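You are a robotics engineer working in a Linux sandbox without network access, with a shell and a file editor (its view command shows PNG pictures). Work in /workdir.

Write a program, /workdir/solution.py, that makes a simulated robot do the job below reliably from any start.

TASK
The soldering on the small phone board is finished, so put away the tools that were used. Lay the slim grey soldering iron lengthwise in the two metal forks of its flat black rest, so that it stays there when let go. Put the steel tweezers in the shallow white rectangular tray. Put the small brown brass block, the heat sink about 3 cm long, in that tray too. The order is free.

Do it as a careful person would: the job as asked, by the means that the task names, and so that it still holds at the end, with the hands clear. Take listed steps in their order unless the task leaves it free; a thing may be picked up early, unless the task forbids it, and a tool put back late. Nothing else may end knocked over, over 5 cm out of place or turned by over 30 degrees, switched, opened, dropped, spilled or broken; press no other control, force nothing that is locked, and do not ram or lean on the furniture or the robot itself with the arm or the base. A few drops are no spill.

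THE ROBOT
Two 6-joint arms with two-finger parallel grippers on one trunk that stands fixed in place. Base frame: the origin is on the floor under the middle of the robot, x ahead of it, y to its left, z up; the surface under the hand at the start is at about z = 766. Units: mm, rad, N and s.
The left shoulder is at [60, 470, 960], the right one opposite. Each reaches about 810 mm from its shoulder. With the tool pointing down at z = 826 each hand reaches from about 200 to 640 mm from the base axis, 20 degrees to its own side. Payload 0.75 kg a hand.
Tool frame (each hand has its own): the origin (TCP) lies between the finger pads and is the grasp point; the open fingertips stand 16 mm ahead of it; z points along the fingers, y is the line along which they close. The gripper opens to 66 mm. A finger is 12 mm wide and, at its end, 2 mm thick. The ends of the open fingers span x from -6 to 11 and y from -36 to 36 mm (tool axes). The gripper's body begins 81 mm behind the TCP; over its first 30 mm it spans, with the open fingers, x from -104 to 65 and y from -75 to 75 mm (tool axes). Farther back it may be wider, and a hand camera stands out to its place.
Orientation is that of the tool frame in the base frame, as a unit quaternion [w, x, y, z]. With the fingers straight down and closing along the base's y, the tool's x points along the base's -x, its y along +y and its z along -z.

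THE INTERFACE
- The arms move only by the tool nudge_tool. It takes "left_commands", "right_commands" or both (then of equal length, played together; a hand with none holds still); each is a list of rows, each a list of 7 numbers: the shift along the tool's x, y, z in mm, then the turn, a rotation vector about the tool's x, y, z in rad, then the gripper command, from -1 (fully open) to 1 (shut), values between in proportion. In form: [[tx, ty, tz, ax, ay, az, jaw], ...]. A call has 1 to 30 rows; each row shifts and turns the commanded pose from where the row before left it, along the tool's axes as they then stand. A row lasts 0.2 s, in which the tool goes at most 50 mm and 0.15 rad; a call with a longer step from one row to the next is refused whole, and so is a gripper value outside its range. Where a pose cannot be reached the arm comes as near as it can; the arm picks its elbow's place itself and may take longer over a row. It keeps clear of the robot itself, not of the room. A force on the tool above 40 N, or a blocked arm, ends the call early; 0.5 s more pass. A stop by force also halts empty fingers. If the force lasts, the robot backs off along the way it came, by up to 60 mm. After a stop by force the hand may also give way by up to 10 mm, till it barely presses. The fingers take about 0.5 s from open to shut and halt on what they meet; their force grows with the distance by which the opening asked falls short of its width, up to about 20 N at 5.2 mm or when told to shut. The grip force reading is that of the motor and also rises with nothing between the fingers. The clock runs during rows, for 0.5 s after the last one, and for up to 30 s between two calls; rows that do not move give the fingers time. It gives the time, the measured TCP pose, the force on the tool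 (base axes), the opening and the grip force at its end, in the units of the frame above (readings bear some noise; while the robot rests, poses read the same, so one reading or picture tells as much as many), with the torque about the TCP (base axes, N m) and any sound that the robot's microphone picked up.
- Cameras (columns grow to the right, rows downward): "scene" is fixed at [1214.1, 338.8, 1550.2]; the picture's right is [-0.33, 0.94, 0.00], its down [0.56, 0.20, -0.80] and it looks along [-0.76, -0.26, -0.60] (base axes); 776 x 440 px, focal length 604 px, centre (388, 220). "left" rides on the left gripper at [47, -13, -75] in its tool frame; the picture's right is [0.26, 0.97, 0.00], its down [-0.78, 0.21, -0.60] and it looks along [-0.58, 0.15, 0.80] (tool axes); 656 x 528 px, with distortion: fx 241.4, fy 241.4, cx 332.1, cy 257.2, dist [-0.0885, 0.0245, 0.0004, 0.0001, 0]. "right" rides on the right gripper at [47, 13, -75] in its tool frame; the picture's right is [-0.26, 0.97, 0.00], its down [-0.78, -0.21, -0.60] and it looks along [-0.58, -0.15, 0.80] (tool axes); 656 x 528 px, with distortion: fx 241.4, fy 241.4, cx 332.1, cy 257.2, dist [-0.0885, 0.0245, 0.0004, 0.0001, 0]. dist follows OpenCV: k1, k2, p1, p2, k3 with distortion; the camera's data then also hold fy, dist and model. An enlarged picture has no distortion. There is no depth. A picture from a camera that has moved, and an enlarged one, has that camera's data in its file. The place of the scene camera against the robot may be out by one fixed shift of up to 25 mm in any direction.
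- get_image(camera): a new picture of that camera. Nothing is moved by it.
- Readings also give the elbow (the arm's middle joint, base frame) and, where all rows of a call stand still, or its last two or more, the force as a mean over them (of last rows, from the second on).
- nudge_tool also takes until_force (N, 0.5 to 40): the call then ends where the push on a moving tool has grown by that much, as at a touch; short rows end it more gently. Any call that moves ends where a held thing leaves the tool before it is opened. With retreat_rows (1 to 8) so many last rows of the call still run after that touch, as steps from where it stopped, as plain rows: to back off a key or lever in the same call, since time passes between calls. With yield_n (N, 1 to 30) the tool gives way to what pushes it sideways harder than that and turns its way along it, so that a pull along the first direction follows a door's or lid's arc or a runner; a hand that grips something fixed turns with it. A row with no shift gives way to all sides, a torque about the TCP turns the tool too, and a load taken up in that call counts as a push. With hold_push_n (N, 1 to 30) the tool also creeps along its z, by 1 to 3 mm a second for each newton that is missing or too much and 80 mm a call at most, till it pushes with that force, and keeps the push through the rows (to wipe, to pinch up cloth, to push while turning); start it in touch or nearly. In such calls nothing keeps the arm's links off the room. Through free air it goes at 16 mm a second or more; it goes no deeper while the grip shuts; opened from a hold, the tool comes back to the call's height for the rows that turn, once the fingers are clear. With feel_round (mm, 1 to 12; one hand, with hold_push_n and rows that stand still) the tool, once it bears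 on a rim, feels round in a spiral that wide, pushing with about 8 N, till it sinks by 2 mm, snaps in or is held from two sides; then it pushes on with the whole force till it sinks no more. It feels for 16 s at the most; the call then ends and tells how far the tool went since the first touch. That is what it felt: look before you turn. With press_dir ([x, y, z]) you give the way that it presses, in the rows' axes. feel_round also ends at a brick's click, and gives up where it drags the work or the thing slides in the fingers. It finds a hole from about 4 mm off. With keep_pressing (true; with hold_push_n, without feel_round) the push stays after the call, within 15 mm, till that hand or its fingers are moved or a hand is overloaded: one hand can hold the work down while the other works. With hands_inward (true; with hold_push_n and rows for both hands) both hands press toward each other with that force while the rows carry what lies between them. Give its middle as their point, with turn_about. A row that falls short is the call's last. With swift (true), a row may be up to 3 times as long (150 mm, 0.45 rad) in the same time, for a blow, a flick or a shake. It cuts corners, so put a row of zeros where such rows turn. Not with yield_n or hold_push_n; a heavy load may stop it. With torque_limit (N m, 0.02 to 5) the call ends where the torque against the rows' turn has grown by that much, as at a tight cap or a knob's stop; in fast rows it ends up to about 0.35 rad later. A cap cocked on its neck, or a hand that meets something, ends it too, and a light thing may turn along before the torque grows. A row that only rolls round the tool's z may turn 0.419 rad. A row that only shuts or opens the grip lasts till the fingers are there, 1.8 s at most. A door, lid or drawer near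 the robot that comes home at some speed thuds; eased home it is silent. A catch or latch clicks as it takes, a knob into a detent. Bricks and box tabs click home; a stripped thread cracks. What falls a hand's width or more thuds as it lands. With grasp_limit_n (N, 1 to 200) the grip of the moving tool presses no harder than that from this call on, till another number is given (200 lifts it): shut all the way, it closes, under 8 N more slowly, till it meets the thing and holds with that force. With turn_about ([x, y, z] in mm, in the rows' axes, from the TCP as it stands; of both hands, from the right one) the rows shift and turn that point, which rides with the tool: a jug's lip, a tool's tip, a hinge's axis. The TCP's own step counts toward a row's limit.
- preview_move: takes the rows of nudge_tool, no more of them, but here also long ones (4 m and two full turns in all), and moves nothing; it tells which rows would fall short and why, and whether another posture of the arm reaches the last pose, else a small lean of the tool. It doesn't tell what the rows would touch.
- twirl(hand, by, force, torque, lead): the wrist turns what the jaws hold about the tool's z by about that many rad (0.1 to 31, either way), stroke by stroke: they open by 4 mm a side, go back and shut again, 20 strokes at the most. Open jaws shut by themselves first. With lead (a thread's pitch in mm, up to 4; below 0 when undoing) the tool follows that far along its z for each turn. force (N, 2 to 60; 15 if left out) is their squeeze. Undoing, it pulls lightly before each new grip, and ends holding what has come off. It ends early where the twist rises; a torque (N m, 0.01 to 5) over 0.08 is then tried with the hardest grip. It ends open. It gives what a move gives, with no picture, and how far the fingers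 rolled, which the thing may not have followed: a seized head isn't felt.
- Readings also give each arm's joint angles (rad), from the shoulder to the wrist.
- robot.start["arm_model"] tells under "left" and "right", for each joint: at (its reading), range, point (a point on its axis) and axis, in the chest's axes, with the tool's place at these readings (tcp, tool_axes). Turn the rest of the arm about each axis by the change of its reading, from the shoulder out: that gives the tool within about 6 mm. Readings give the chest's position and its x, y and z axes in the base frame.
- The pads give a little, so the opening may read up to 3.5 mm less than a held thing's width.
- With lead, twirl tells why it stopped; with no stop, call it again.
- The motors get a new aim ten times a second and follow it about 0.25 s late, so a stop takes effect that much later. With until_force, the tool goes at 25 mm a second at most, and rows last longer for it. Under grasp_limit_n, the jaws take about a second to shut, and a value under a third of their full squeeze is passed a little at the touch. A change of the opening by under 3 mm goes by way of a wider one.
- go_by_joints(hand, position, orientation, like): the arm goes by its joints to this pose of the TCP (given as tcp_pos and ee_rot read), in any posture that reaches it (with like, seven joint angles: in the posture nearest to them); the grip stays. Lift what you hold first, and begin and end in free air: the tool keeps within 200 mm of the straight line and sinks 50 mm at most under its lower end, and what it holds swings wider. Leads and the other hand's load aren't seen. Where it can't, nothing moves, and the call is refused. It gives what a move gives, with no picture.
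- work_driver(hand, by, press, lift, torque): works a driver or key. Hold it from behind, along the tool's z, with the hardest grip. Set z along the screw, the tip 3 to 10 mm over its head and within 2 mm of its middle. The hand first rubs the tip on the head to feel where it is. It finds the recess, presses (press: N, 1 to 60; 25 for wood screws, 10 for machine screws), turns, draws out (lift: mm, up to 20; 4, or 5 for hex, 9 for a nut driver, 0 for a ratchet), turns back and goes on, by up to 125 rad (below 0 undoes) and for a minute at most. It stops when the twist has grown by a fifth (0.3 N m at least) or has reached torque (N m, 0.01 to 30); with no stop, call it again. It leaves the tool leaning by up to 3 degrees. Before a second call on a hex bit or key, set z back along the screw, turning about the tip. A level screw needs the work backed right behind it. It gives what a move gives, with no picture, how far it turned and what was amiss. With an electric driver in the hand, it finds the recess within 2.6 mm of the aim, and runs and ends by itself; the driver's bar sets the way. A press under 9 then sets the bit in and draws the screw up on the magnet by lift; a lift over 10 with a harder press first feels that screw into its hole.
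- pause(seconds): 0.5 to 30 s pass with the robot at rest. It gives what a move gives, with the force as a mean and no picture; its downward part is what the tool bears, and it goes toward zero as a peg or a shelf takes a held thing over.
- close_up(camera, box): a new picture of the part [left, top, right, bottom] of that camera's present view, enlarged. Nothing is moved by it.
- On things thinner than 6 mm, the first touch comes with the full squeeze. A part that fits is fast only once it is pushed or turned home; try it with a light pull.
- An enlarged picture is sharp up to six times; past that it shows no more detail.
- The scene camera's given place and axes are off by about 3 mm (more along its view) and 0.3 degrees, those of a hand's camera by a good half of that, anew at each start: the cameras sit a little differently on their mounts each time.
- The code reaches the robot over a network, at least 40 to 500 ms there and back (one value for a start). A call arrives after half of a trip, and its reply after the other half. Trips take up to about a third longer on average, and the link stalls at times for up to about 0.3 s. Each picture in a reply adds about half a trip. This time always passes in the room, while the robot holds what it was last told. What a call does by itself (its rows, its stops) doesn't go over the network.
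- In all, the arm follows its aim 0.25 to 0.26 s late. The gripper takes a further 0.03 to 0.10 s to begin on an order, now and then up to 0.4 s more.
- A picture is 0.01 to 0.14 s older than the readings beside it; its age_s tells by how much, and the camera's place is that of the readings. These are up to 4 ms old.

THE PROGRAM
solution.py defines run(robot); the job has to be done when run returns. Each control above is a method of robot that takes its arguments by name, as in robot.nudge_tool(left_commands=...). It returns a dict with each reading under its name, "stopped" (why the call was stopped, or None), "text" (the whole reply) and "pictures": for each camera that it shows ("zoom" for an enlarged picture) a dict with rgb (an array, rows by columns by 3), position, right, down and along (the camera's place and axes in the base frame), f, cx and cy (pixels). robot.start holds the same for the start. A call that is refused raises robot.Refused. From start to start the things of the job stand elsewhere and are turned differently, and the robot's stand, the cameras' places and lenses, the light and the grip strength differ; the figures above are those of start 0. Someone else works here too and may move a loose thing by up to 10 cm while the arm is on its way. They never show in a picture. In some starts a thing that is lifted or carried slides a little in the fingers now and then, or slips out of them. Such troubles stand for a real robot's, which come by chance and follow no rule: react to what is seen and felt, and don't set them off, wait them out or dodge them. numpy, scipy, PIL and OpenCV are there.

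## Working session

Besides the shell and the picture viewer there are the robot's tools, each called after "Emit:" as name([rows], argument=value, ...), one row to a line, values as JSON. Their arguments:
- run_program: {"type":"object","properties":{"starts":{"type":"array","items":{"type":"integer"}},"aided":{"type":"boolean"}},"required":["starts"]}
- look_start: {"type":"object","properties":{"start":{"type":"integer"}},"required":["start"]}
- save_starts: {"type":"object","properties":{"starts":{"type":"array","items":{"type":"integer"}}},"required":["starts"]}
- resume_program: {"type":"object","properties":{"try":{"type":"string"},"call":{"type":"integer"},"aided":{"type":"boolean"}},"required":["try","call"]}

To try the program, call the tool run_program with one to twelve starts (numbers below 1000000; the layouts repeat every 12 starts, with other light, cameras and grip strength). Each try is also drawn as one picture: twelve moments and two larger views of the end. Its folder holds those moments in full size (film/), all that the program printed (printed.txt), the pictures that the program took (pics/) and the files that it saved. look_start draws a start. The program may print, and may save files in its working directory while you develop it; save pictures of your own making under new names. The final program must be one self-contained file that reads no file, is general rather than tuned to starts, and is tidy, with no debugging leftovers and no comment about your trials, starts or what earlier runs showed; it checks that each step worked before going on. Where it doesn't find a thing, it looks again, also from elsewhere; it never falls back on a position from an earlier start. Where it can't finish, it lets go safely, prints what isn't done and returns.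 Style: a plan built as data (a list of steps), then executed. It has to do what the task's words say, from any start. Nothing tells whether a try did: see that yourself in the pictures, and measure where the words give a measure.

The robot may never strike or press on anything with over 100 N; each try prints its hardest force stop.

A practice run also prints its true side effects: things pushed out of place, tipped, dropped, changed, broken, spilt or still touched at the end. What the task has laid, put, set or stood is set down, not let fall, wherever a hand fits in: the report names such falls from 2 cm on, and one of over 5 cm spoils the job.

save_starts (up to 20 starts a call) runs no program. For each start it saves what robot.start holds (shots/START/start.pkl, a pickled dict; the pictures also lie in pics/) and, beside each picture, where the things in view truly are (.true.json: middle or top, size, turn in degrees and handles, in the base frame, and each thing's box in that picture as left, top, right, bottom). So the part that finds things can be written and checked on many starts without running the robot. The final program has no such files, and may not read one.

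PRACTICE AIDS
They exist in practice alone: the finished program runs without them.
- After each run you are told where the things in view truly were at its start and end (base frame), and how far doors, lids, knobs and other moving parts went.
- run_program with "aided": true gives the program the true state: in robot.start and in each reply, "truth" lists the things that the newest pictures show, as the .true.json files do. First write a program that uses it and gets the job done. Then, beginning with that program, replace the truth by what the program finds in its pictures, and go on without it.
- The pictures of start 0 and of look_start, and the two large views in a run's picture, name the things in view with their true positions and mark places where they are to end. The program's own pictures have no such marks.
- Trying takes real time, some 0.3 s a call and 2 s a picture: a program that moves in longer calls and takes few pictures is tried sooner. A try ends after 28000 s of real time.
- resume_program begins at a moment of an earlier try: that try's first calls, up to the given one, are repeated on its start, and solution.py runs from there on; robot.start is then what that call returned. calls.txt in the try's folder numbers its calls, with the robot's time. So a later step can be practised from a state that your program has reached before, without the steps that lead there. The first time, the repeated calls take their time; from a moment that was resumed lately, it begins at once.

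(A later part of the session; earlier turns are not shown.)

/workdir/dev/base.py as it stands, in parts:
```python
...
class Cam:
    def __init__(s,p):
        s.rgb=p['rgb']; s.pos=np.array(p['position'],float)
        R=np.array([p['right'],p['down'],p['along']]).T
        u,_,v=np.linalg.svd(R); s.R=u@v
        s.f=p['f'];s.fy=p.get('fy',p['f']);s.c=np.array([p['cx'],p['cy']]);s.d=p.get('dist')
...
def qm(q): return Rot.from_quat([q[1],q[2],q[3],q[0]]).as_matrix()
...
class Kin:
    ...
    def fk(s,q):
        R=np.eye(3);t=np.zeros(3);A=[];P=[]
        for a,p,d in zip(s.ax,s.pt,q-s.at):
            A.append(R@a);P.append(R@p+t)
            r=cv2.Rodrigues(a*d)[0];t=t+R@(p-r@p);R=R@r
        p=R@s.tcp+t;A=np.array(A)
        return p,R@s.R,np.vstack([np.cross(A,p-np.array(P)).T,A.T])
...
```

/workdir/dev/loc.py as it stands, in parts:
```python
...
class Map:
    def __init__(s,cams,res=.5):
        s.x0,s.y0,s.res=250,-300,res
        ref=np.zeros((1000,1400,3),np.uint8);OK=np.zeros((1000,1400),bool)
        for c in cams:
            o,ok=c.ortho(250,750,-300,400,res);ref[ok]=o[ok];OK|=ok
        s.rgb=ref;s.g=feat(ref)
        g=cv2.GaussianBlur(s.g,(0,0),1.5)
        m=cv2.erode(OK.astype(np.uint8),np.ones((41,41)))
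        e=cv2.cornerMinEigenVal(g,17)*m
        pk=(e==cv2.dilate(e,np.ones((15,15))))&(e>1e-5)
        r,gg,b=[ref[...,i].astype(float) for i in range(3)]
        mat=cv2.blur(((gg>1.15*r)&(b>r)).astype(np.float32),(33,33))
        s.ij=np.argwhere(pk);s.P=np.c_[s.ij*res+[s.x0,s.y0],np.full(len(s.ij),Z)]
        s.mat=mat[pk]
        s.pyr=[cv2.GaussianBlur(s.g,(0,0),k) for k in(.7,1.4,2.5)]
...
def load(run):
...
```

View /workdir/view/a.png

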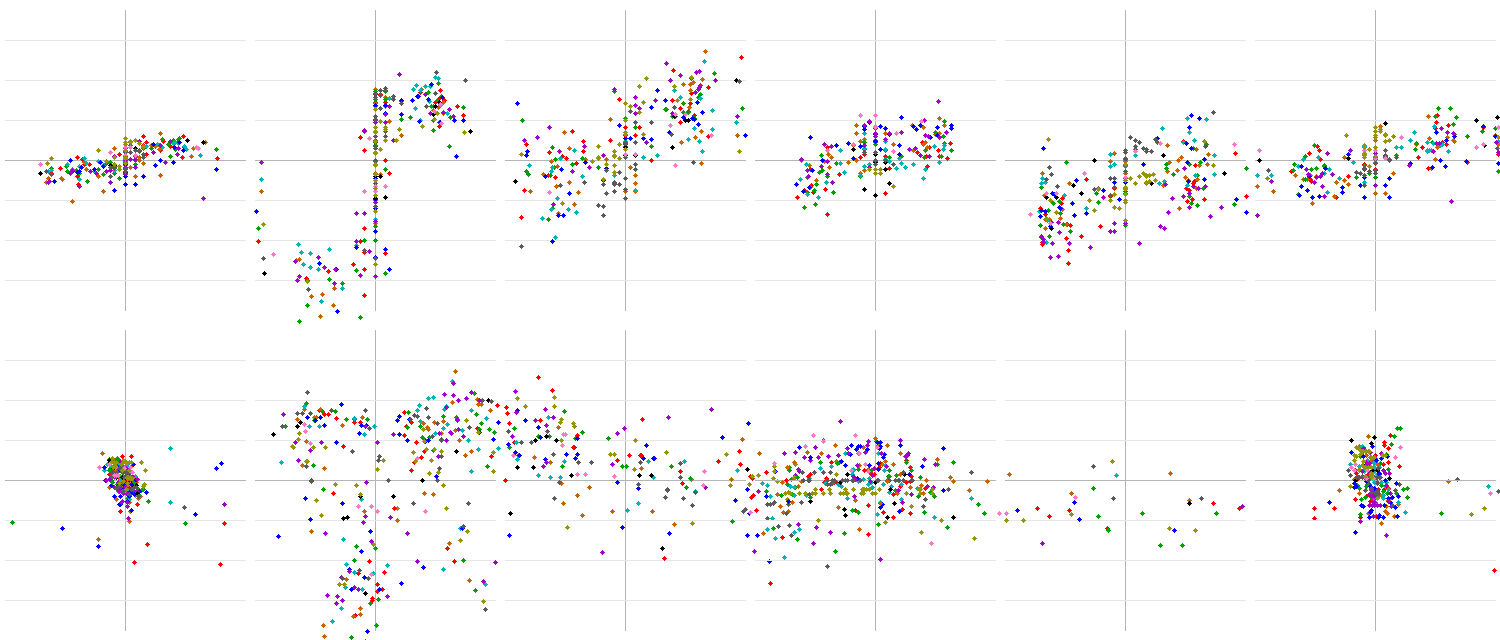

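```bash
cd /workdir; rm view/a.png; sed -i 's/np.ones((41,41)))/np.ones((41,41)),borderValue=0)/' dev/loc.py; python3 dev/loc.py 004_start2 | sed 's/\. / /g; s/  */ /g'
```

```text
972 40.43821120262146
BA med res 0.17594679355769927
r [369 -72 983.] 112 [-14.8 -2.9 2.7] [-0.3 0.2 -0 ] [ 0.8 -0.2 -0.4]
r [448 -69 984.] 189 [-15.1 -2.1 3.1] [-0.4 -0 -0.1] [-1.1 0.2 -0 ]
r [457 -70 983.] 187 [-15.2 -2.1 3.2] [-0.6 0.1 -0.2] [-0.8 0.3 0.1]
r [307 -21 863.] 107 [-15 -1.3 1.5] [-0.1 0.3 0.1] [-0 -0.5 -0.8]
r [299 -28 871.] 117 [-15 -1.1 1.8] [-0.2 0.3 0 ] [-0.2 -0.3 -1 ]
r [315 -25 870.] 118 [-14.7 -1.2 2.1] [-0.1 0.4 0 ] [-0.2 -0.2 -0.9]
r [309 -34 872.] 126 [-14.3 -1.4 1.9] [-0.2 0.4 0.1] [-0.4 0 -0.5]
r [310 -23 862.] 117 [-14.6 -1.3 2 ] [-0.2 0.3 0 ] [-0.2 -0.3 -1 ]
r [306 -36 863.] 116 [-14.9 -1.2 1.9] [-0.2 0.3 -0 ] [-0.4 0 -1 ]
r [304 -35 845.] 92 [-15.4 -0.7 1.7] [-0.3 0.2 -0.2] [-0.1 -0.8 -0.9]
r [308 -24 866.] 115 [-14.8 -1.3 2 ] [-0.2 0.3 0 ] [-0.3 -0.2 -1.2]
r [308 -25 854.] 101 [-14.8 -1 1.6] [-0.2 0.2 -0 ] [-0.2 -0.6 -1.2]
r [310 -38 845.] 91 [-15.1 -1.3 1.3] [-0.2 0.2 -0 ] [-0.2 -0.2 -1.2]
r [387 -20 879.] 106 [-16.1 -1.4 1.5] [-0.7 -0.1 -0.1] [-1.5 0.2 -1.1]
r [382 -40 872.] 102 [-15.9 -1.5 1.4] [-0.6 0.1 -0.2] [-0.5 -0.5 -0.9]
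r [368 -27 867.] 94 [-15.9 -1.4 0.9] [-0.6 0 -0.1] [ 0.1 -0.6 -0.5]
r [365 -26 866.] 85 [-16.1 -1.3 0.8] [-0.6 -0 -0.1] [ 0.2 -0.8 -0.7]
r [381 -42 867.] 96 [-16 -1.5 1 ] [-0.7 0.1 -0.1] [-0.5 -0.4 -0.9]
r [384 -32 888.] 112 [-16.2 -1.3 1.4] [-0.7 -0.1 -0.1] [-1.7 0.2 -1.1]
r [385 -19 885.] 126 [-16.2 -1.1 1.5] [-0.7 -0.1 -0.1] [-1.6 0.3 -1.1]
r [375 -27 863.] 86 [-15.9 -1.5 1.1] [-0.6 0 -0.1] [-0.8 -0.1 -0.9]
r [376 -30 859.] 85 [-15.8 -1.4 1.2] [-0.6 0.1 -0.1] [-0.8 -0.7 -1.4]
r [370 -40 874.] 91 [-16.3 -1.6 1 ] [-0.6 -0.3 -0.1] [-0.5 -0.1 -0.6]
l [370 131 984.] 181 [-21.5 6.7 3.2] [-1.1 -1.1 -2.6] [-3.4 1.6 -2.6]
l [450 131 982.] 192 [-21.4 4 7.7] [-0.5 -0.9 -2.4] [-4.2 0.3 -1 ]
l [512 130 979.] 166 [-21.9 6.1 7.7] [-1.1 -1.4 -2.5] [-5.7 0.5 -1 ]
l [408 144 844.] 88 [-15.9 0.8 6.8] [-0.1 0.5 -2.4] [-0.1 0 0 ]
l [403 142 837.] 83 [-16 0.9 6.9] [-0.1 0.5 -2.4] [-0.4 -0.2 -0.1]
l [404 141 811.] 56 [-16.4 1 6.4] [ 0.1 0.2 -2.3] [-0.2 -0 0.1]
l [417 149 821.] 76 [-16 1.1 6.6] [ 0.1 0.5 -2.4] [-0.1 -0.2 0.1]
l [420 142 822.] 64 [-15.8 0.7 6.6] [ 0.1 0.5 -2.4] [-0.1 0.2 -0 ]
l [400 142 808.] 44 [-16.3 0.9 5.8] [-0.4 0.4 -2.4] [-0.2 0 -0.1]
l [399 152 824.] 65 [-16 1.1 6.7] [-0.2 0.4 -2.4] [-0.4 -0.3 -0.1]
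l [405 135 824.] 72 [-15.9 2.1 6.5] [-0.8 0.3 -2.4] [-2.4 2 -1.9]
l [419 138 837.] 87 [-16.1 1.2 6.9] [-0.1 0.3 -2.4] [-0.4 -0 0.1]
l [421 144 824.] 68 [-16.1 0.6 6.7] [ 0.3 0.4 -2.4] [-0.2 -0 -0.1]
l [538 98 836.] 74 [-16.8 3.5 5.7] [-0.1 -0.6 -2.3] [-0.9 0.4 0.1]
l [540 107 832.] 69 [-17.3 3.4 5.6] [-0 -0.6 -2.3] [-0.8 0.3 0.1]
l [532 96 829.] 68 [-17.1 3.1 5.4] [ 0 -0.4 -2.3] [-0.7 0.2 0.1]
l [530 92 827.] 73 [-17.3 3.1 5.5] [ 0 -0.5 -2.3] [-0.7 0.1 0.1]
l [529 109 825.] 72 [-17 3.1 5.6] [-0 -0.3 -2.3] [ 0.1 -0.2 -0.2]
l [534 99 823.] 53 [-16.6 3.6 5.5] [-0.1 -0.5 -2.3] [ 0.2 -0.3 -0.2]
l [543 103 838.] 69 [-16.9 3.4 5.8] [-0.1 -0.6 -2.4] [-1.1 0.5 0.1]
l [536 109 811.] 53 [-16.9 3.2 5.4] [ 0.2 -0.3 -2.3] [ 0.1 -0.1 -0.2]
l [552 108 840.] 48 [-17 3.3 5.8] [ 0 -0.7 -2.3] [-0.8 0.6 0 ]
l [538 102 812.] 57 [-16.6 3 5.1] [ 0.2 -0.2 -2.3] [-0 -0.1 -0.2]
```

View /workdir/view/a.png

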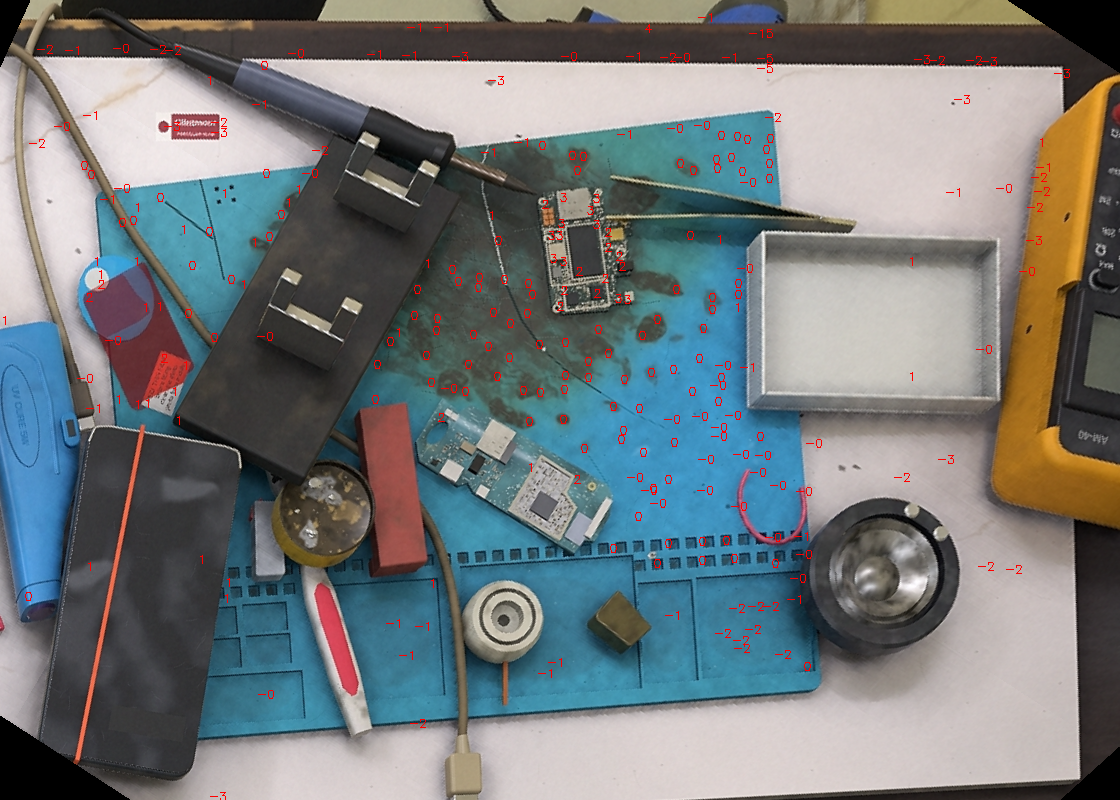

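```bash
cd /workdir; (python3 dev/loc.py 004_start9 004_start7 003_start0 & python3 dev/loc.py 004_start6 003_start5; wait); cat > dev/t4.py <<'E'
from base import *
from loc import Map
for run in ('004_start2','004_start9','004_start7','004_start6','003_start0','003_start5'):
    L=pickle.load(open(f'runs/{run}/log.pkl','rb'));V=pickle.load(open(f'dev/{run}_V.pkl','rb'))
    K={h:Kin(L[0][1],h) for h in('left','right')}
    A=[];b=[]
    for v in V:
        h=v['h'];c0=v['c0'];p=np.array(v['r'][h+'_tcp_pos']);tc=c0.R.T@(p-c0.pos);c=v['cb']
        q=np.array(v['r'][h+'_joint angles'])[J];Jm=K[h].fk(q)[2]
        e=np.r_[c.pos+c.R@tc-p,Rot.from_matrix(c.R@c0.R.T).as_rotvec()]
        a=np.zeros((6,25));o=0 if h=='left' else 6
        a[:,o:o+6]=Jm;d=p-[450,50,769.5];a[:3,12:15]=np.eye(3);a[:3,15]=d;a[3:,16:19]=np.eye(3);a[:3,16:19]=np.cross(np.eye(3),d).T
        a[:3,19+o//2:22+o//2]=qm(v['r'][h+'_ee_rot'])
        w=np.r_[[1/.4]*3,[1/.003]*3]*min(1,len(v['m'])/60)
        A.append(a*w[:,None]);b.append(e*w);v['w']=w;v['e']=e
    A=np.vstack(A);b=np.concatenate(b);pr=np.r_[[.03]*12,[15]*3,.02,[.005]*3,[1.5]*6]
    r=least_squares(lambda x:np.r_[A@(x*pr)-b,x],np.zeros(25),loss='soft_l1');x=r.x*pr
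    res=(b-A@x).reshape(-1,6)/np.array([v['w'] for v in V])*[1,1,1,57,57,57]
    print(run,len(V),'L',np.degrees(x[:6]),'R',np.degrees(x[6:12]),'\n  shift',x[12:15],'scale%',(100*x[15]).round(2),np.degrees(x[16:19]),x[19:],'\n  res med',np.median(abs(res),0),'90%',np.percentile(abs(res),90,0), 'raw',np.median([abs(v['e'][3:])*57 for v in V],0))
E
python3 dev/t4.py | sed 's/\. / /g; s/  */ /g'
```

```text
909 43.998477935791016
BA med res 0.17921080004094847
485 13.412014245986938
BA med res 0.19405443320304983
728 34.29581594467163
BA med res 0.16367788947070494
665 39.3018000125885
BA med res 0.1749517938607994
727 19.33274221420288
BA med res 0.16716924536042654
004_start2 46 L [ 0.13 -0.33 -1.02 0.16 1.08 -2.04] R [-0.52 -0.58 0.73 -0.33 0.02 -0.68] 
 shift [-17.65 5.12 -1.41] scale% 1.01 [-0.1 0.28 -0.31] [ 2.21 -0.22 0.58 0.62 -1.12 0.33] 
 res med [0.28 0.18 0.33 0.22 0.2 0.04] 90% [0.63 0.54 0.7 0.42 0.44 0.1 ] raw [0.17 0.3 1.22]
004_start9 46 L [-0.37 0.27 -1.23 1.6 1.71 0 ] R [-0.3 0.03 -0.05 -1.37 1.45 -0.84] 
 shift [-10.6 20.93 -0.35] scale% 2.33 [-0.07 0.12 -0.35] [ 3.06 -2.05 -3.72 0.67 1.07 0.42] 
 res med [0.16 0.16 0.18 0.1 0.21 0.03] 90% [0.39 0.44 0.41 0.21 0.47 0.1 ] raw [1.84 0.74 0.61]
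004_start7 45 L [ 0.65 -0.67 0.1 -4.2 2.23 -0.76] R [ 0.66 -0.56 -0.44 2.12 -2.12 4.84] 
 shift [-10.14 -6.86 -4.91] scale% 2.39 [ 0.02 0.18 -0.2 ] [ 2.43 1.17 -2.43 1.31 1.53 -1.71] 
 res med [0.24 0.35 0.29 0.18 0.13 0.06] 90% [1.58 0.97 1.24 1.02 0.53 0.27] raw [3.78 0.78 3.93]
004_start6 46 L [-0.8 -0.31 -0.17 1.75 0.14 -1.42] R [ 0.77 0.41 -0.77 -2.74 -0.63 -2.07] 
 shift [-6.36 -7.17 -1.59] scale% 1.51 [-0.07 0.28 -0.4 ] [ 1.58 0.58 -1.18 0.24 0.73 0.16] 
 res med [0.12 0.2 0.13 0.07 0.1 0.04] 90% [0.38 0.58 0.58 0.24 0.23 0.12] raw [1.15 1.94 1.65]
003_start0 18 L [ 1.14 -0.11 -1.01 -2.12 -1.66 2.4 ] R [-1.71 0.9 -1.97 0.87 1.69 3.12] 
 shift [-26.66 -2.46 0.2 ] scale% 2.01 [-0.15 0.1 -0.04] [ 3.63 -0.15 0.03 2.14 3.42 -1.15] 
 res med [0.24 0.25 0.17 0.15 0.13 0.1 ] 90% [1.05 0.67 0.68 0.62 1.06 0.29] raw [0.36 2.83 0.7 ]
003_start5 19 L [-0.09 0.18 -0.83 -0.36 2.37 -2.45] R [ 0.44 0.11 -0.22 -1.57 1.14 2.91] 
 shift [-9.04 -2.31 1.6 ] scale% 2.08 [ 0.4 0.24 -0.27] [ 1.49 1.31 2.98 0.53 1.33 -1.15] 
 res med [0.25 0.2 0.43 0.09 0.08 0.07] 90% [0.62 0.67 0.76 0.25 0.46 0.18] raw [1.54 0.86 2.58]
```

```bash
cd /workdir; mkdir -p src; cat > src/10_head.py <<'E'
"""Put away the soldering tools: the iron into its rest, the tweezers and the heat sink into the tray.

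The arms' readings are too rough for this, so all is measured in a bench frame: close-ups of the
scene camera give a map of the bench, each hand picture is located against that map, and wire
models of the things are fitted to the pictures' edges. Units are mm and rad.
"""
from collections import namedtuple
from itertools import product

import cv2
import numpy as np
from scipy import sparse

MAT = 769.5                          # height of the work mat in the bench frame
AREA = (230, 790, -330, 400)         # the part of the bench that the arms can serve: x0, x1, y0, y1
EX, EY, UP = np.eye(3)
DEG = np.pi / 180


class Setback(Exception):
    """A step did not work; the job that it belongs to may be begun again."""


# ---------------------------------------------------------------- geometry

def norm(v):
    return np.linalg.norm(v, axis=-1)


def unit(v):
    v = np.asarray(v, float)
    return v / np.maximum(norm(v), 1e-9)[..., None]


def turn(vector):
    """The rotation matrix of a rotation vector."""
    return cv2.Rodrigues(np.array(vector, float))[0]


def turn_vector(matrix):
    return cv2.Rodrigues(np.array(matrix, float))[0].ravel()


def wrap(angle):
    return (angle + np.pi) % (2 * np.pi) - np.pi


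class Pose(namedtuple("Pose", "p R")):
    """A frame: its origin p, and its axes as the columns of R."""

    def __call__(self, points):
        return np.asarray(points, float) @ self.R.T + self.p

    def __matmul__(self, other):
        return Pose(self(other.p), self.R @ other.R)

    def __sub__(self, other):
        """The shift and the turn that take the other frame to this one."""
        return np.r_[self.p - other.p, turn_vector(self.R @ other.R.T)]

    def inverse(self):
        return Pose(-self.R.T @ self.p, self.R.T)

    def moved(self, step):
        return Pose(self.p + step[:3], turn(step[3:6]) @ self.R)

    def raised(self, height):
        return Pose(self.p + height * UP, self.R)

    @property
    def yaw(self):
        return np.arctan2(self.R[1, 0], self.R[0, 0])


def level(x, y, z, yaw=0.0):
    return Pose(np.array([x, y, z], float), turn(yaw * UP))


def bench_grid(step, z):
    x, y = np.meshgrid(np.arange(AREA[0], AREA[1], step), np.arange(AREA[2], AREA[3], step), indexing="ij")
    return np.stack([x, y, np.full(x.shape, z)], -1)


E
cat > src/20_view.py <<'E'
# ---------------------------------------------------------------- pictures

class View:
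    """A picture with its camera's model and pose."""

    def __init__(self, picture):
        self.rgb = np.ascontiguousarray(picture["rgb"], np.uint8)
        axes = np.array([picture["right"], picture["down"], picture["along"]], float).T
        u, _, v = np.linalg.svd(axes)
        self.pose = Pose(np.array(picture["position"], float), u @ v)
        self.focal = np.array([picture["f"], picture.get("fy", picture["f"])], float)
        self.centre = np.array([picture["cx"], picture["cy"]], float) - 0.5
        self.dist = np.array(picture.get("dist", np.zeros(5)), float)
        self.clear = np.zeros(self.rgb.shape[:2], np.uint8)
        self.clear[3:-3, 3:-3] = 1
        pixels = self.rgb[::4, ::4].reshape(-1, 3)
        self.white = pixels[pixels.min(1) >= np.percentile(pixels.min(1), 96)].mean(0)

    def project(self, points):
        d = (points - self.pose.p) @ self.pose.R
        depth = np.maximum(d[..., 2], 1e-3)
        x, y = np.clip(d[..., 0] / depth, -9, 9), np.clip(d[..., 1] / depth, -9, 9)
        if self.dist.any():
            k1, k2, p1, p2, k3 = self.dist
            r = np.minimum(x * x + y * y, 9)
            k = 1 + r * (k1 + r * (k2 + r * k3))
            x, y = x * k + 2 * p1 * x * y + p2 * (r + 2 * x * x), y * k + p1 * (r + 2 * y * y) + 2 * p2 * x * y
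        return np.stack([x, y], -1) * self.focal + self.centre

    def sample(self, image, points):
        """The image's values at a rows-by-columns array of points, and which of them can be seen."""
        at = self.project(points).astype(np.float32)
        return (cv2.remap(image, at, None, cv2.INTER_LINEAR, borderMode=cv2.BORDER_REPLICATE),
                cv2.remap(self.clear, at, None, cv2.INTER_NEAREST) > 0)

    def sees(self, points):
        return self.sample(self.clear, points[None])[1][0]

    def pixel(self, points):
        """About how large a pixel is at these points."""
        return norm(points - self.pose.p) / self.focal[0]

    def tones(self):
        return cv2.GaussianBlur(np.log(self.rgb.astype(np.float32) + 25), (0, 0), 0.6)


def overhead(views, step, z):
    """The views of one camera as a white-balanced picture of the plane at height z, and its valid part."""
    grid = bench_grid(step, z)
    picture, valid = np.zeros(grid.shape, np.float32), np.zeros(grid.shape[:2], bool)
    for view in views:
        blur = 0.4 * step * view.focal[0] / norm(view.pose.p - grid.mean((0, 1)))
        part, seen = view.sample(cv2.GaussianBlur(view.rgb, (0, 0), blur), grid)
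        picture[seen] = part[seen] / view.white
        valid |= seen
    return picture, valid


def grey(picture):
    return np.log(picture.astype(np.float32) @ np.float32([0.2, 0.45, 0.35]) + 0.1)


Sighting = namedtuple("Sighting", "view marks rays weights")


class Bench:
    """A map of landmarks: patches of the scene camera's view, whose heights the hand cameras settle."""

    STEP, HALF = 0.5, 14

    def __init__(self, tiles):
        picture, valid = overhead(tiles, self.STEP, MAT)
        self.blurred = [cv2.GaussianBlur(grey(picture), (0, 0), blur) for blur in (0.7, 1.4, 2.4)]
        inner = cv2.erode(valid.astype(np.uint8), np.ones((41, 41)), borderValue=0)
        corner = cv2.cornerMinEigenVal(self.blurred[1], 17) * inner
        self.cells = np.argwhere((corner == cv2.dilate(corner, np.ones((15, 15)))) & (corner > 8e-6))
        self.marks = bench_grid(self.STEP, MAT)[tuple(self.cells.T)]
        self.camera = tiles[0].pose
        self.sightings = []

    def match(self, view, reach):
        """Find the landmarks within reach of where the view's pose puts them."""
        span = int(reach / self.STEP)
        side = np.arange(-self.HALF - span, self.HALF + span + 1) * self.STEP
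        window = np.stack(np.broadcast_arrays(side[:, None], side, 0), -1)
        image = cv2.GaussianBlur(grey(view.rgb / view.white), (0, 0), 0.6)
        steep = unit(view.pose.p - self.marks)[:, 2]
        found = []
        for k in np.flatnonzero(view.sees(self.marks) & (steep > 0.42)):
            pixel = view.pixel(self.marks[k])
            i, j = self.cells[k] - self.HALF
            patch = self.blurred[np.searchsorted([0.6, 1.2], pixel)][i:, j:][:2 * self.HALF + 1, :2 * self.HALF + 1]
            fit = cv2.matchTemplate(view.sample(image, self.marks[k] + window)[0], patch, cv2.TM_CCOEFF_NORMED)
            a, b = np.unravel_index(fit.argmax(), fit.shape)
            if fit[a, b] < 0.78 or min(a, b) == 0 or max(a, b) == 2 * span:
                continue
            c = fit[a - 1:a + 2, b - 1:b + 2].astype(float)
            skew = (c[2, 0] + c[0, 2] - c[0, 0] - c[2, 2]) / 4
            bend = np.array([[2 * c[1, 1] - c[0, 1] - c[2, 1], skew], [skew, 2 * c[1, 1] - c[1, 0] - c[1, 2]]])
            if np.linalg.det(bend) <= 1e-7:
                continue
            slack = np.linalg.inv(bend)
            peak = np.clip(slack @ [c[2, 1] - c[0, 1], c[1, 2] - c[1, 0]] / 2, -1, 1)
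            spot = self.marks[k] + np.r_[peak + (a - span, b - span), 0] * self.STEP
            spread = 0.01 * (1.03 - c[1, 1]) * slack + (0.25 * pixel / steep[k]) ** 2 * np.eye(2)
            found.append((k, unit(view.pose.inverse()(spot)), np.linalg.cholesky(np.linalg.inv(spread)).T))
        return Sighting(view, *map(np.array, zip(*found))) if len(found) >= 12 else None

    def locate(self, view, doubt):
        """Correct the view's pose, which may be out by doubt. Gives the pose's covariance, or None."""
        if doubt > 8:
            seen = self.match(view, doubt)
            if seen is None:
                return None
            ok, rotation, shift, agreeing = cv2.solvePnPRansac(
                self.marks[seen.marks], seen.rays[:, :2] / seen.rays[:, 2:], np.eye(3), None,
                iterationsCount=2000, reprojectionError=0.012, flags=cv2.SOLVEPNP_SQPNP)
            if not ok or len(agreeing) < 15:
                return None
            view.pose = Pose(shift.ravel(), turn(rotation.ravel())).inverse()
        seen = self.match(view, 7)
        if seen is not None:
            self.adjust([seen], False)
            seen = self.match(view, 4)
        if seen is None:
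            return None
        covariance, agreeing = self.adjust([seen], False)
        if agreeing < max(12, 0.4 * len(seen.marks)):
            return None
        if all(norm(view.pose.p - old.view.pose.p) > 25 for old in self.sightings):
            self.sightings.append(seen)
            if len(self.sightings) > 2:
                self.adjust(self.sightings, True)
        return covariance

    def adjust(self, sightings, remap):
        """Robust bundle adjustment of the views' poses, the landmarks' heights and the scene camera's tilt."""
        count = len(self.marks)
        size = count + 2 + 6 * len(sightings)
        for tolerance in (4, 3, 2, 2, 2) if remap else (20, 10, 6, 4, 3, 2, 2, 2):
            sight = self.marks - self.camera.p
            slide = sight / sight[:, 2:]
            swing = np.stack([np.cross(axis, sight) for axis in (EX, EY)], -1)
            swing = (swing - slide[:, :, None] * swing[:, 2:])[:, :2]
            blocks, errors = [], []
            for i, (view, k, rays, weights) in enumerate(sightings):
                ray = rays @ view.pose.R.T
                ray /= ray[:, 2:]
                arm = ray * (self.marks[k, 2:] - view.pose.p[2])
                motion = np.stack([np.broadcast_to(a, arm.shape) for a in np.eye(3)]
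                                  + [np.cross(a, arm) for a in np.eye(3)], -1)
                slope = np.concatenate([(ray - slide[k])[:, :2, None], -swing[k],
                                        (motion - ray[:, :, None] * motion[:, 2:])[:, :2]], -1)
                error = (weights @ (self.marks[k] - view.pose.p - arm)[:, :2, None])[..., 0]
                trust = 1 / np.sqrt(1 + (norm(error) / tolerance) ** 2)
                columns = np.c_[k, np.tile(count + np.r_[0:2, 2 + 6 * i:8 + 6 * i], (len(k), 1))].repeat(2, 0)
                values = (weights @ slope * trust[:, None, None]).ravel()
                blocks.append(sparse.csr_matrix((values, columns.ravel(), np.arange(2 * len(k) + 1) * 9),
                                                (2 * len(k), size)))
                errors.append((error * trust[:, None]).ravel())
            system = sparse.vstack(blocks).tocsc()[:, 0 if remap else -6:]
            normal, pull = (system.T @ system).toarray(), system.T @ np.concatenate(errors)
            if remap:
                height = self.marks[:, 2] - MAT
                flatness = 1 / (2 + height ** 2)
                normal[np.diag_indices(count + 2)] += np.r_[flatness, 1e4, 1e4]
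                pull[:count] -= flatness * height
            step = np.linalg.solve(normal + 1e-6 * np.eye(len(pull)), pull)
            for seen, change in zip(sightings, step[-6 * len(sightings):].reshape(-1, 6)):
                seen.view.pose = seen.view.pose.moved(change)
            if remap:
                tilt = turn([*step[count:count + 2], 0])
                self.camera = Pose(self.camera.p, tilt @ self.camera.R)
                tilted = sight @ tilt.T
                self.marks = self.camera.p + tilted * ((sight[:, 2] + step[:count]) / tilted[:, 2])[:, None]
        return 9 * np.linalg.inv(normal[-6:, -6:]), int((norm(error) < 3).sum())

    def rescale(self, factor, views):
        """Scale the map, with these views and its own, about the mat's point under the scene camera."""
        foot = np.r_[self.camera.p[:2], MAT]

        def scaled(pose):
            return Pose(foot + (pose.p - foot) * factor, pose.R)

        self.marks = foot + (self.marks - foot) * factor
        self.camera = scaled(self.camera)
        for view in set(views) | {seen.view for seen in self.sightings}:
            view.pose = scaled(view.pose)
        return scaled


E
cat > dev/S.py <<'E'
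import glob,pickle,json,time,sys,os
exec(compile(''.join(open(f).read() for f in sorted(glob.glob('/workdir/src/*.py'))),'/workdir/built.py','exec'))
open('/workdir/built.py','w').write(''.join(open(f).read() for f in sorted(glob.glob('/workdir/src/*.py'))))
np.set_printoptions(suppress=True,precision=2,linewidth=190)
def save(n,im): cv2.imwrite(f'/workdir/view/{n}.png',im[...,::-1] if im.ndim==3 else im)
def qm(q):
    from scipy.spatial.transform import Rotation as Rot
    return Rot.from_quat([q[1],q[2],q[3],q[0]]).as_matrix()
def grid(ims,cols):
    H=max(i.shape[0] for i in ims);W=max(i.shape[1] for i in ims);M=np.zeros(((len(ims)+cols-1)//cols*H,cols*W,3),np.uint8)
    for k,i in enumerate(ims): M[k//cols*H:k//cols*H+i.shape[0],k%cols*W:k%cols*W+i.shape[1]]=i
    return M
def truth(s):
    seen={}
    for c in ['scene','left','right']:
        for t in json.load(open(f'/workdir/shots/{s}/pics/000_{c}.true.json'))['things']:
            seen.setdefault((t['name'],'top' in t),t)
    return seen
E
cat > dev/t5.py <<'E'
from S import *
for run in sys.argv[1:]:
    L=pickle.load(open(f'runs/{run}/log.pkl','rb'));t=time.time()
    tiles=[View(e[1]['pictures']['zoom']) for e in L if e[0]=='tile']
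    w=View(L[0][1]['pictures']['scene']).white
    for v in tiles: v.white=w
    B=Bench(tiles);V=[];c0=B.camera;t1=time.time();bad=0
    for e in L:
        if e[0]=='move': r=e[4]
        if e[0]=='pic':
            h=e[1];v=View(e[2]['pictures'][h]);v.read=v.pose;v.h=h;v.r=r;v.zoom=False
            v.cov=B.locate(v,35)
            if v.cov is not None: V.append(v)
            else: bad+=1
        if e[0]=='zoom' and v.cov is not None:
            z=View(e[2]['pictures']['zoom']);z.parent=v;z.h=h;z.r=r;z.zoom=True;z.read=v.read;z.white=v.white;V.append(z)
    for v in V:
        if not v.zoom: v.cov=B.locate(v,5)
    for v in V:
        if v.zoom: v.pose=v.parent.pose
    for v in tiles: v.pose=B.camera
    hz=B.marks[:,2]-MAT
    print(run,len(B.marks),len(V),'bad',bad,'t',round(t1-t,1),round(time.time()-t1,1),'tilt',(B.camera-c0)[3:]/DEG,np.histogram(hz[hz!=0],np.arange(-4.25,4,.5))[0],np.median([np.sqrt(np.diag(v.cov))*[1,1,1,57,57,57] for v in V if not v.zoom and v.cov is not None],0))
    pickle.dump((tiles,V,L[0][1]),open(f'dev/{run}_V.pkl','wb'))
E
(python3 dev/t5.py 004_start9 004_start7 003_start0 & python3 dev/t5.py 004_start6 004_start2 003_start5; wait)
cat > dev/t6.py <<'E'
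from S import *
# mounts, fingertip corners, pixel-centre convention
for h in('left','right'):
    M=[]
    for s in range(20):
        st=pickle.load(open(f'shots/{s}/start.pkl','rb'));T=Pose(np.array(st[h+'_tcp_pos']),qm(st[h+'_ee_rot']))
        m=T.inverse()@View(st['pictures'][h]).pose;M.append(np.r_[m.p,turn_vector(m.R)])
    print(h,np.mean(M,0).round(4).tolist(),np.std(M,0))
L=pickle.load(open('runs/004_start9/log.pkl','rb'))
e=[e for e in L if e[0]=='tips'][0];v=View(e[2]['pictures']['zoom']);v.pose=m
for u,y in(((95,309),-33),((123,363),-33),((550,193),33),((553,260),33),((92,527),-33),((655,447),33),((67,417),-33),((609,293),33)):
    d=m.R@np.r_[(np.array(u)-v.centre)/v.focal,1];print(u,m.p+d*(y-m.p[1])/d[1])
for full,z in((View(L[0][1]['pictures']['scene']),[View(e[1]['pictures']['zoom']) for e in L if e[0]=='tile'][3]),([View(e[2]['pictures']['right']) for e in L if e[0]=='pic' and e[1]=='right'][0],[View(e[2]['pictures']['zoom']) for e in L if e[0]=='zoom'][0])):
    H,W=z.rgb.shape[:2];U=np.stack(np.meshgrid(np.arange(W),np.arange(H)),-1)
    z.pose=full.pose;P=z.pose(np.concatenate([(U-z.centre)/z.focal,np.ones((H,W,1))],-1)*100)
    a=full.sample(full.rgb,P)[0][...,1].astype(np.float32);b=cv2.GaussianBlur(z.rgb[...,1].astype(np.float32),(0,0),1.2)
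    print(z.focal/full.focal,cv2.findTransformECC(a,b,np.eye(2,3,dtype=np.float32),cv2.MOTION_TRANSLATION),a.mean(),b.mean())
E
python3 dev/t6.py
```

```text
004_start9 757 58 bad 0 t 2.2 137.8 tilt [-0.15 -0.09 -0.  ] [ 6 19 20 13 13 18 23 44 59 67 26 15 16 14 15  6] [0.45 0.64 0.42 0.16 0.17 0.08]
004_start7 668 52 bad 2 t 1.4 107.9 tilt [-0.07 -0.53  0.  ] [ 2  3  5 14 11 24 20 38 71 22 28 36 11 10  4  2] [0.76 0.81 0.62 0.21 0.27 0.12]
003_start0 759 9 bad 10 t 1.0 50.8 tilt [ 0.41 -0.25  0.  ] [  0   6   2   4   7  11  27  48 229  41  17  15  17   7   5   2] [0.61 0.54 0.54 0.15 0.17 0.11]
004_start6 1062 58 bad 0 t 1.6 178.7 tilt [0.41 0.67 0.  ] [  5  13  15  26  35  36  41  43 260 100  46  22  19  18  19  18] [0.39 0.51 0.32 0.13 0.13 0.08]
004_start2 1066 58 bad 0 t 1.2 160.9 tilt [ 0.22 -0.61 -0.  ] [ 18   8   6   9   9  21  23  60 309  69  35  22  20  14  10   7] [0.44 0.58 0.39 0.15 0.13 0.1 ]
003_start5 483 12 bad 7 t 0.9 37.4 tilt [ 0.12  0.6  -0.  ] [  1  10  21  13  11   5  17  39 100  30  28   9  13  16  12   7] [0.7  0.46 0.48 0.14 0.2  0.1 ]
left [47.0381, -12.5042, -75.3211, -0.5436, -0.4184, 1.2643] [0.38 0.32 0.19 0.   0.   0.  ]
right [47.2113, 12.3862, -75.8818, -0.4477, -0.5828, 1.7591] [0.81 0.82 0.2  0.   0.   0.  ]
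(95, 309) [  9.07 -33.    12.24]
(123, 363) [ -0.44 -33.    12.17]
(550, 193) [ 6.93 33.   18.37]
(553, 260) [-3.9  33.   19.51]
(92, 527) [ -6.99 -33.   -15.79]
(655, 447) [ -6.94  33.   -20.48]
(67, 417) [  4.67 -33.    -7.9 ]
(609, 293) [ 4.13 33.   -6.4 ]
[3. 3.] (0.9898366966007287, array([[ 1.  ,  0.  , -0.07],
       [ 0.  ,  1.  ,  0.14]], dtype=float32)) 119.89944 117.74337
[1.84 1.84] (0.997136367368415, array([[ 1.  ,  0.  , -0.18],
       [ 0.  ,  1.  , -0.36]], dtype=float32)) 114.90702 117.85546
```

```bash
cd /workdir; cat > src/30_shapes.py <<'E'
# ---------------------------------------------------------------- shapes
# A shape is a function of the eye's place that gives points on its visible edges, and their directions.
# Each thing's x runs along its length, toward the tips of the iron and of the tweezers.

def along(segments, spacing=2.0):
    points, directions = [], []
    for a, b in np.asarray(segments, float):
        count = max(2, round(norm(b - a) / spacing))
        points.append(a + (b - a) * (np.arange(count)[:, None] + 0.5) / count)
        directions.append(np.tile(unit(b - a), (count, 1)))
    return np.vstack(points), np.vstack(directions)


def hidden(points, eye, boxes):
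    """Which points lie behind one of the boxes, each given by its lowest and its highest corner."""
    ray = eye - points + 1e-9
    covered = np.zeros(len(points), bool)
    for low, high in np.asarray(boxes, float):
        a, b = (low + 0.05 - points) / ray, (high - 0.05 - points) / ray
        covered |= np.maximum(np.minimum(a, b).max(1), 0) < np.maximum(a, b).min(1)
    return covered


def box_edges(box):
    corners = np.array(list(product(*zip(*box))), float)
    return [(a, b) for a in corners for b in corners if (a != b).sum() == 1 and (a <= b).all()]


def solid(boxes, segments, spacing=2.0):
    points, directions = along(segments, spacing)

    def shape(eye):
        shown = ~hidden(points, eye, boxes)
        return points[shown], directions[shown]

    return shape


def rectangle(x, y, z):
    corners = [(x, y, z), (-x, y, z), (-x, -y, z), (x, -y, z)]
    return list(zip(corners, corners[1:] + corners[:1]))


BLOCK_BOX = ((-13.5, -10.5, 0), (13.5, 10.5, 9))
block_shape = solid([BLOCK_BOX], box_edges(BLOCK_BOX), 1.5)

TRAY_BOX = ((-60, -40, 0), (60, 40, 12))
TRAY_INSIDE, TRAY_FLOOR = np.array([58.0, 38.0]), 2.0
TRAY_WALLS = [((-60, -40, 0), (60, 40, 2)), ((-60, -40, 0), (-58, 40, 12)), ((58, -40, 0), (60, 40, 12)),
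              ((-60, -40, 0), (60, -38, 12)), ((-60, 38, 0), (60, 40, 12))]
tray_shape = solid(TRAY_WALLS, box_edges(TRAY_BOX) + rectangle(*TRAY_INSIDE, 12))

REST_PLATE = ((-85, -35, 0), (85, 35, 8))
FORKS, FORK_SEAT = (-55.0, 25.0), 29.0
FORK_BOXES = [((x - 3, y0, z0), (x + 3, y1, z1)) for x in FORKS
              for y0, y1, z0, z1 in ((-19, 19, 8, FORK_SEAT), (-19, -11, FORK_SEAT, 43), (11, 19, FORK_SEAT, 43))]
FORK_EDGES = [edge for box in FORK_BOXES for edge in box_edges(box)]
rest_shape = solid([REST_PLATE] + FORK_BOXES, box_edges(REST_PLATE) + FORK_EDGES)

IRON_PROFILE = np.array([(-95.5, 3), (-63, 6.3), (3, 7.2), (22, 7.8), (38, 7), (46, 8.8), (49.5, 7), (49.6, 2.8),
                         (78, 2.8), (95.5, 0.5)])
IRON_RINGS = (-63.0, 3.0, 49.5)


def iron_radius(x):
    return np.interp(x, *IRON_PROFILE.T)


def iron_shape(eye):
    distance, bearing = np.hypot(eye[1], eye[2]), np.arctan2(eye[2], eye[1])

    def surface(x, angle):
        return np.stack([x, iron_radius(x) * np.cos(bearing + angle), iron_radius(x) * np.sin(bearing + angle)], -1)

    x = np.tile(np.r_[-94:46:2.0, 52:92:2.0], 2)
    rim = np.arccos(np.minimum(iron_radius(x) / distance, 1)) * np.repeat([1, -1], len(x) // 2)
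    ring, angle = np.array(list(product(IRON_RINGS, np.linspace(-1, 1, 11)))).T
    points = np.vstack([surface(x, rim), surface(ring, angle)])
    return points, unit(np.vstack([surface(x + 0.5, rim), surface(ring, angle + 0.05)]) - points)


TWEEZERS_HALF, TWEEZERS_HINGE, TWEEZERS_SPREAD, LEAF = 60.0, -42.0, 0.095, 1.4


def tweezers_half_width(x, spread=TWEEZERS_SPREAD):
    return LEAF + spread * np.maximum(np.asarray(x, float) - TWEEZERS_HINGE, 0)


def tweezers_shape(eye, spread=TWEEZERS_SPREAD):
    """Two leaves that stand on edge: both rims of each top, and the foot of the face toward the eye."""
    x = np.array([-TWEEZERS_HALF, TWEEZERS_HINGE, -20, 0, 20, 40, TWEEZERS_HALF])
    z = np.array([4, 4.6, 5, 5, 4.2, 2.5, 0.6])
    outer, side = tweezers_half_width(x, spread), np.sign(eye[1])
    lines = [np.c_[x, s * outer, z] for s in (1, -1)] + [np.c_[x, s * (outer - LEAF), z][2:] for s in (1, -1)]
    if abs(eye[1]) > 0.3 * abs(eye[2]):
        lines.append(np.c_[x, side * outer, -z])
    points, directions = along([pair for line in lines for pair in zip(line, line[1:])])
    ends = [(x[0], -LEAF, LEAF, z[0])] + [(x[-1], s * outer[-1], s * (outer[-1] - LEAF), z[-1]) for s in (1, -1)]
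    caps, across = along([((u, y0, w), (u, y1, w)) for u, y0, y1, w in ends], 0.3)
    return np.vstack([points, caps]), np.vstack([directions, across])


# ---------------------------------------------------------------- fitting shapes to pictures

OFFSETS = np.linspace(-3, 3, 25)
Fit = namedtuple("Fit", "pose support scale")


class Edges:
    """The edges in one view."""

    def __init__(self, view):
        self.view = view
        tones = view.tones()
        self.slopes = [cv2.Sobel(tones, -1, *order, scale=1 / 8) for order in ((1, 0), (0, 1))]

    def probe(self, points, directions, reach):
        """Look across each edge: how strong the edges within reach are, how far off, and which way that is."""
        view = self.view
        across = np.cross(directions, unit(points - view.pose.p))
        usable = norm(across) > 0.3
        across = unit(across)
        reach = np.maximum(reach, 0.8 * view.pixel(points))
        line = points[:, None] + across[:, None] * (reach[:, None] * OFFSETS)[..., None]
        (dx, seen), (dy, _) = (view.sample(slope, line) for slope in self.slopes)
        tx, ty = unit(view.project(points + 0.5 * directions) - view.project(points)).T[:, :, None, None]
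        strength = np.maximum(norm(dx * ty - dy * tx) - 1.5 * norm(dx * tx + dy * ty), 0)
        crest = strength / (cv2.dilate(strength, np.ones((1, 9))) + 1e-6)
        answer = strength ** 2 / (strength ** 2 + 0.03 ** 2) * crest ** 6 * np.exp(-OFFSETS ** 2 / 2) * seen
        offset = (answer ** 2 @ OFFSETS) / ((answer ** 2).sum(1) + 1e-9) * reach
        return answer.max(1), offset, across, usable & seen[:, len(OFFSETS) // 2]


def fit(shape, pose, views, freedom, reach=3.0, stretch=1e-6):
    """Fit a shape to the views' edges. freedom: how far its six coordinates are expected to stray."""
    first, scale, support = pose, 1.0, 0.0
    stiffness = 1 / np.r_[freedom, stretch] ** 2
    pictures = [Edges(view) for view in views if view.sees(pose(shape(pose.inverse()(view.pose.p))[0])).sum() > 8]
    for width in np.r_[np.geomspace(reach, 0.5, 14), 0.5, 0.5]:
        normal, pull = np.diag(stiffness), stiffness * np.r_[first - pose, 1 - scale]
        answers = [np.zeros(10)]
        for edges in pictures:
            points, directions = shape(pose.inverse()(edges.view.pose.p) / scale)
            points = pose(points * scale)
            answer, offset, across, seen = edges.probe(points, directions @ pose.R.T, width)
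            arm = points - pose.p
            slope = np.c_[across, np.cross(arm, across), (arm * across).sum(1)]
            weight = answer * seen / (width ** 2 + edges.view.pixel(points) ** 2) / 3
            normal, pull = normal + slope.T * weight @ slope, pull + slope.T @ (weight * offset)
            answers.append(answer[seen])
        step = np.linalg.solve(normal, pull)
        pose, scale, support = pose.moved(step), scale + step[6], np.concatenate(answers).mean()
    return Fit(pose, support, scale)


E
cat >> dev/S.py <<'E'
def overlay(view,items,size=520,pad=8,gamma=.7):
    U=[view.project(p(s*sh(p.inverse()(view.pose.p)/s)[0])) for sh,p,s in items]
    lo=np.vstack(U).min(0)-pad;hi=np.vstack(U).max(0)+pad
    lo=np.maximum(lo,0);hi=np.minimum(hi,view.rgb.shape[1::-1])
    if (hi-lo).min()<5: return np.zeros((5,5,3),np.uint8)
    k=size/(hi-lo).max();M=np.array([[k,0,-k*lo[0]],[0,k,-k*lo[1]]])
    im=cv2.warpAffine((255*(view.rgb/255.)**gamma).astype(np.uint8),M,tuple(((hi-lo)*k).astype(int)),flags=cv2.INTER_CUBIC)
    for u,c in zip(U,((255,0,0),(0,255,0),(255,0,255),(255,255,0))):
        for a in (u-lo)*k: cv2.circle(im,tuple((a.clip(-1e4,1e4)*4).round().astype(int).tolist()),3,c,-1,cv2.LINE_AA,2)
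    return im
E
cat > dev/t7.py <<'E'
from S import *
ims=[]
for s,off in((9,(-4,22)),(5,(3,-2))):
    Zs=pickle.load(open(f'runs/002_start{s}/zooms.pkl','rb'));T=truth(s);o=np.r_[off,0]
    V={k:View(r['pictures']['zoom']) for k,r in Zs.items()}
    t=T['soldering iron',False];iron=level(*t['centre']+o,(t['yaw']+90)*DEG)
    t=T['steel tweezers',False];tw=level(*t['centre']+o+[-3,0,0],(t['yaw']+90)*DEG)
    t=T['iron rest',True];rest=level(457+o[0],-57+o[1],779.5,(t['yaw']+180)*DEG);rest=Pose(rest.p,rest.R@turn(-7*DEG*EY))
    for n,sh,p,fr in(('soldering iron',iron_shape,iron,[9,9,.01,.01,.01,.1]),('iron rest',rest_shape,rest,[9,9,.01,.05,.05,.1]),('steel tweezers',tweezers_shape,tw,[9,9,.01,.001,.001,.1])):
        f=max((fit(sh,p.moved([a,b,0,0,0,0]),[V[n]],fr,3,.01) for a in(-4,0,4) for b in(-4,0,4)),key=lambda f:f.support)
        print(s,n,f.pose-p,f.support,f.scale)
        ims.append(overlay(V[n],[(sh,f.pose,f.scale)],900)[:520])
save('a',grid([ims[i] for i in(0,3,1,4,2,5)],2))
E
python3 dev/t7.py
```

```text
9 soldering iron [-8.35 -6.37  0.    0.   -0.    0.1 ] 0.7489878752854294 0.9994428749326214
9 iron rest [ -1.25 -10.34   0.     0.1    0.01   0.02] 0.5776194575105549 1.010448290159224
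9 steel tweezers [-8.32 -5.53 -0.    0.    0.   -0.  ] 0.8004322202557894 1.0030991338222857
5 soldering iron [-8.53  3.31  0.   -0.    0.   -0.  ] 0.39405445503882075 1.0025050931085162
5 iron rest [-6.72 -8.33  0.    0.05  0.03 -0.01] 0.562183513131092 1.039990738526001
5 steel tweezers [-6.76  3.86  0.    0.    0.    0.02] 0.4033083630162132 1.0039110763022758
```

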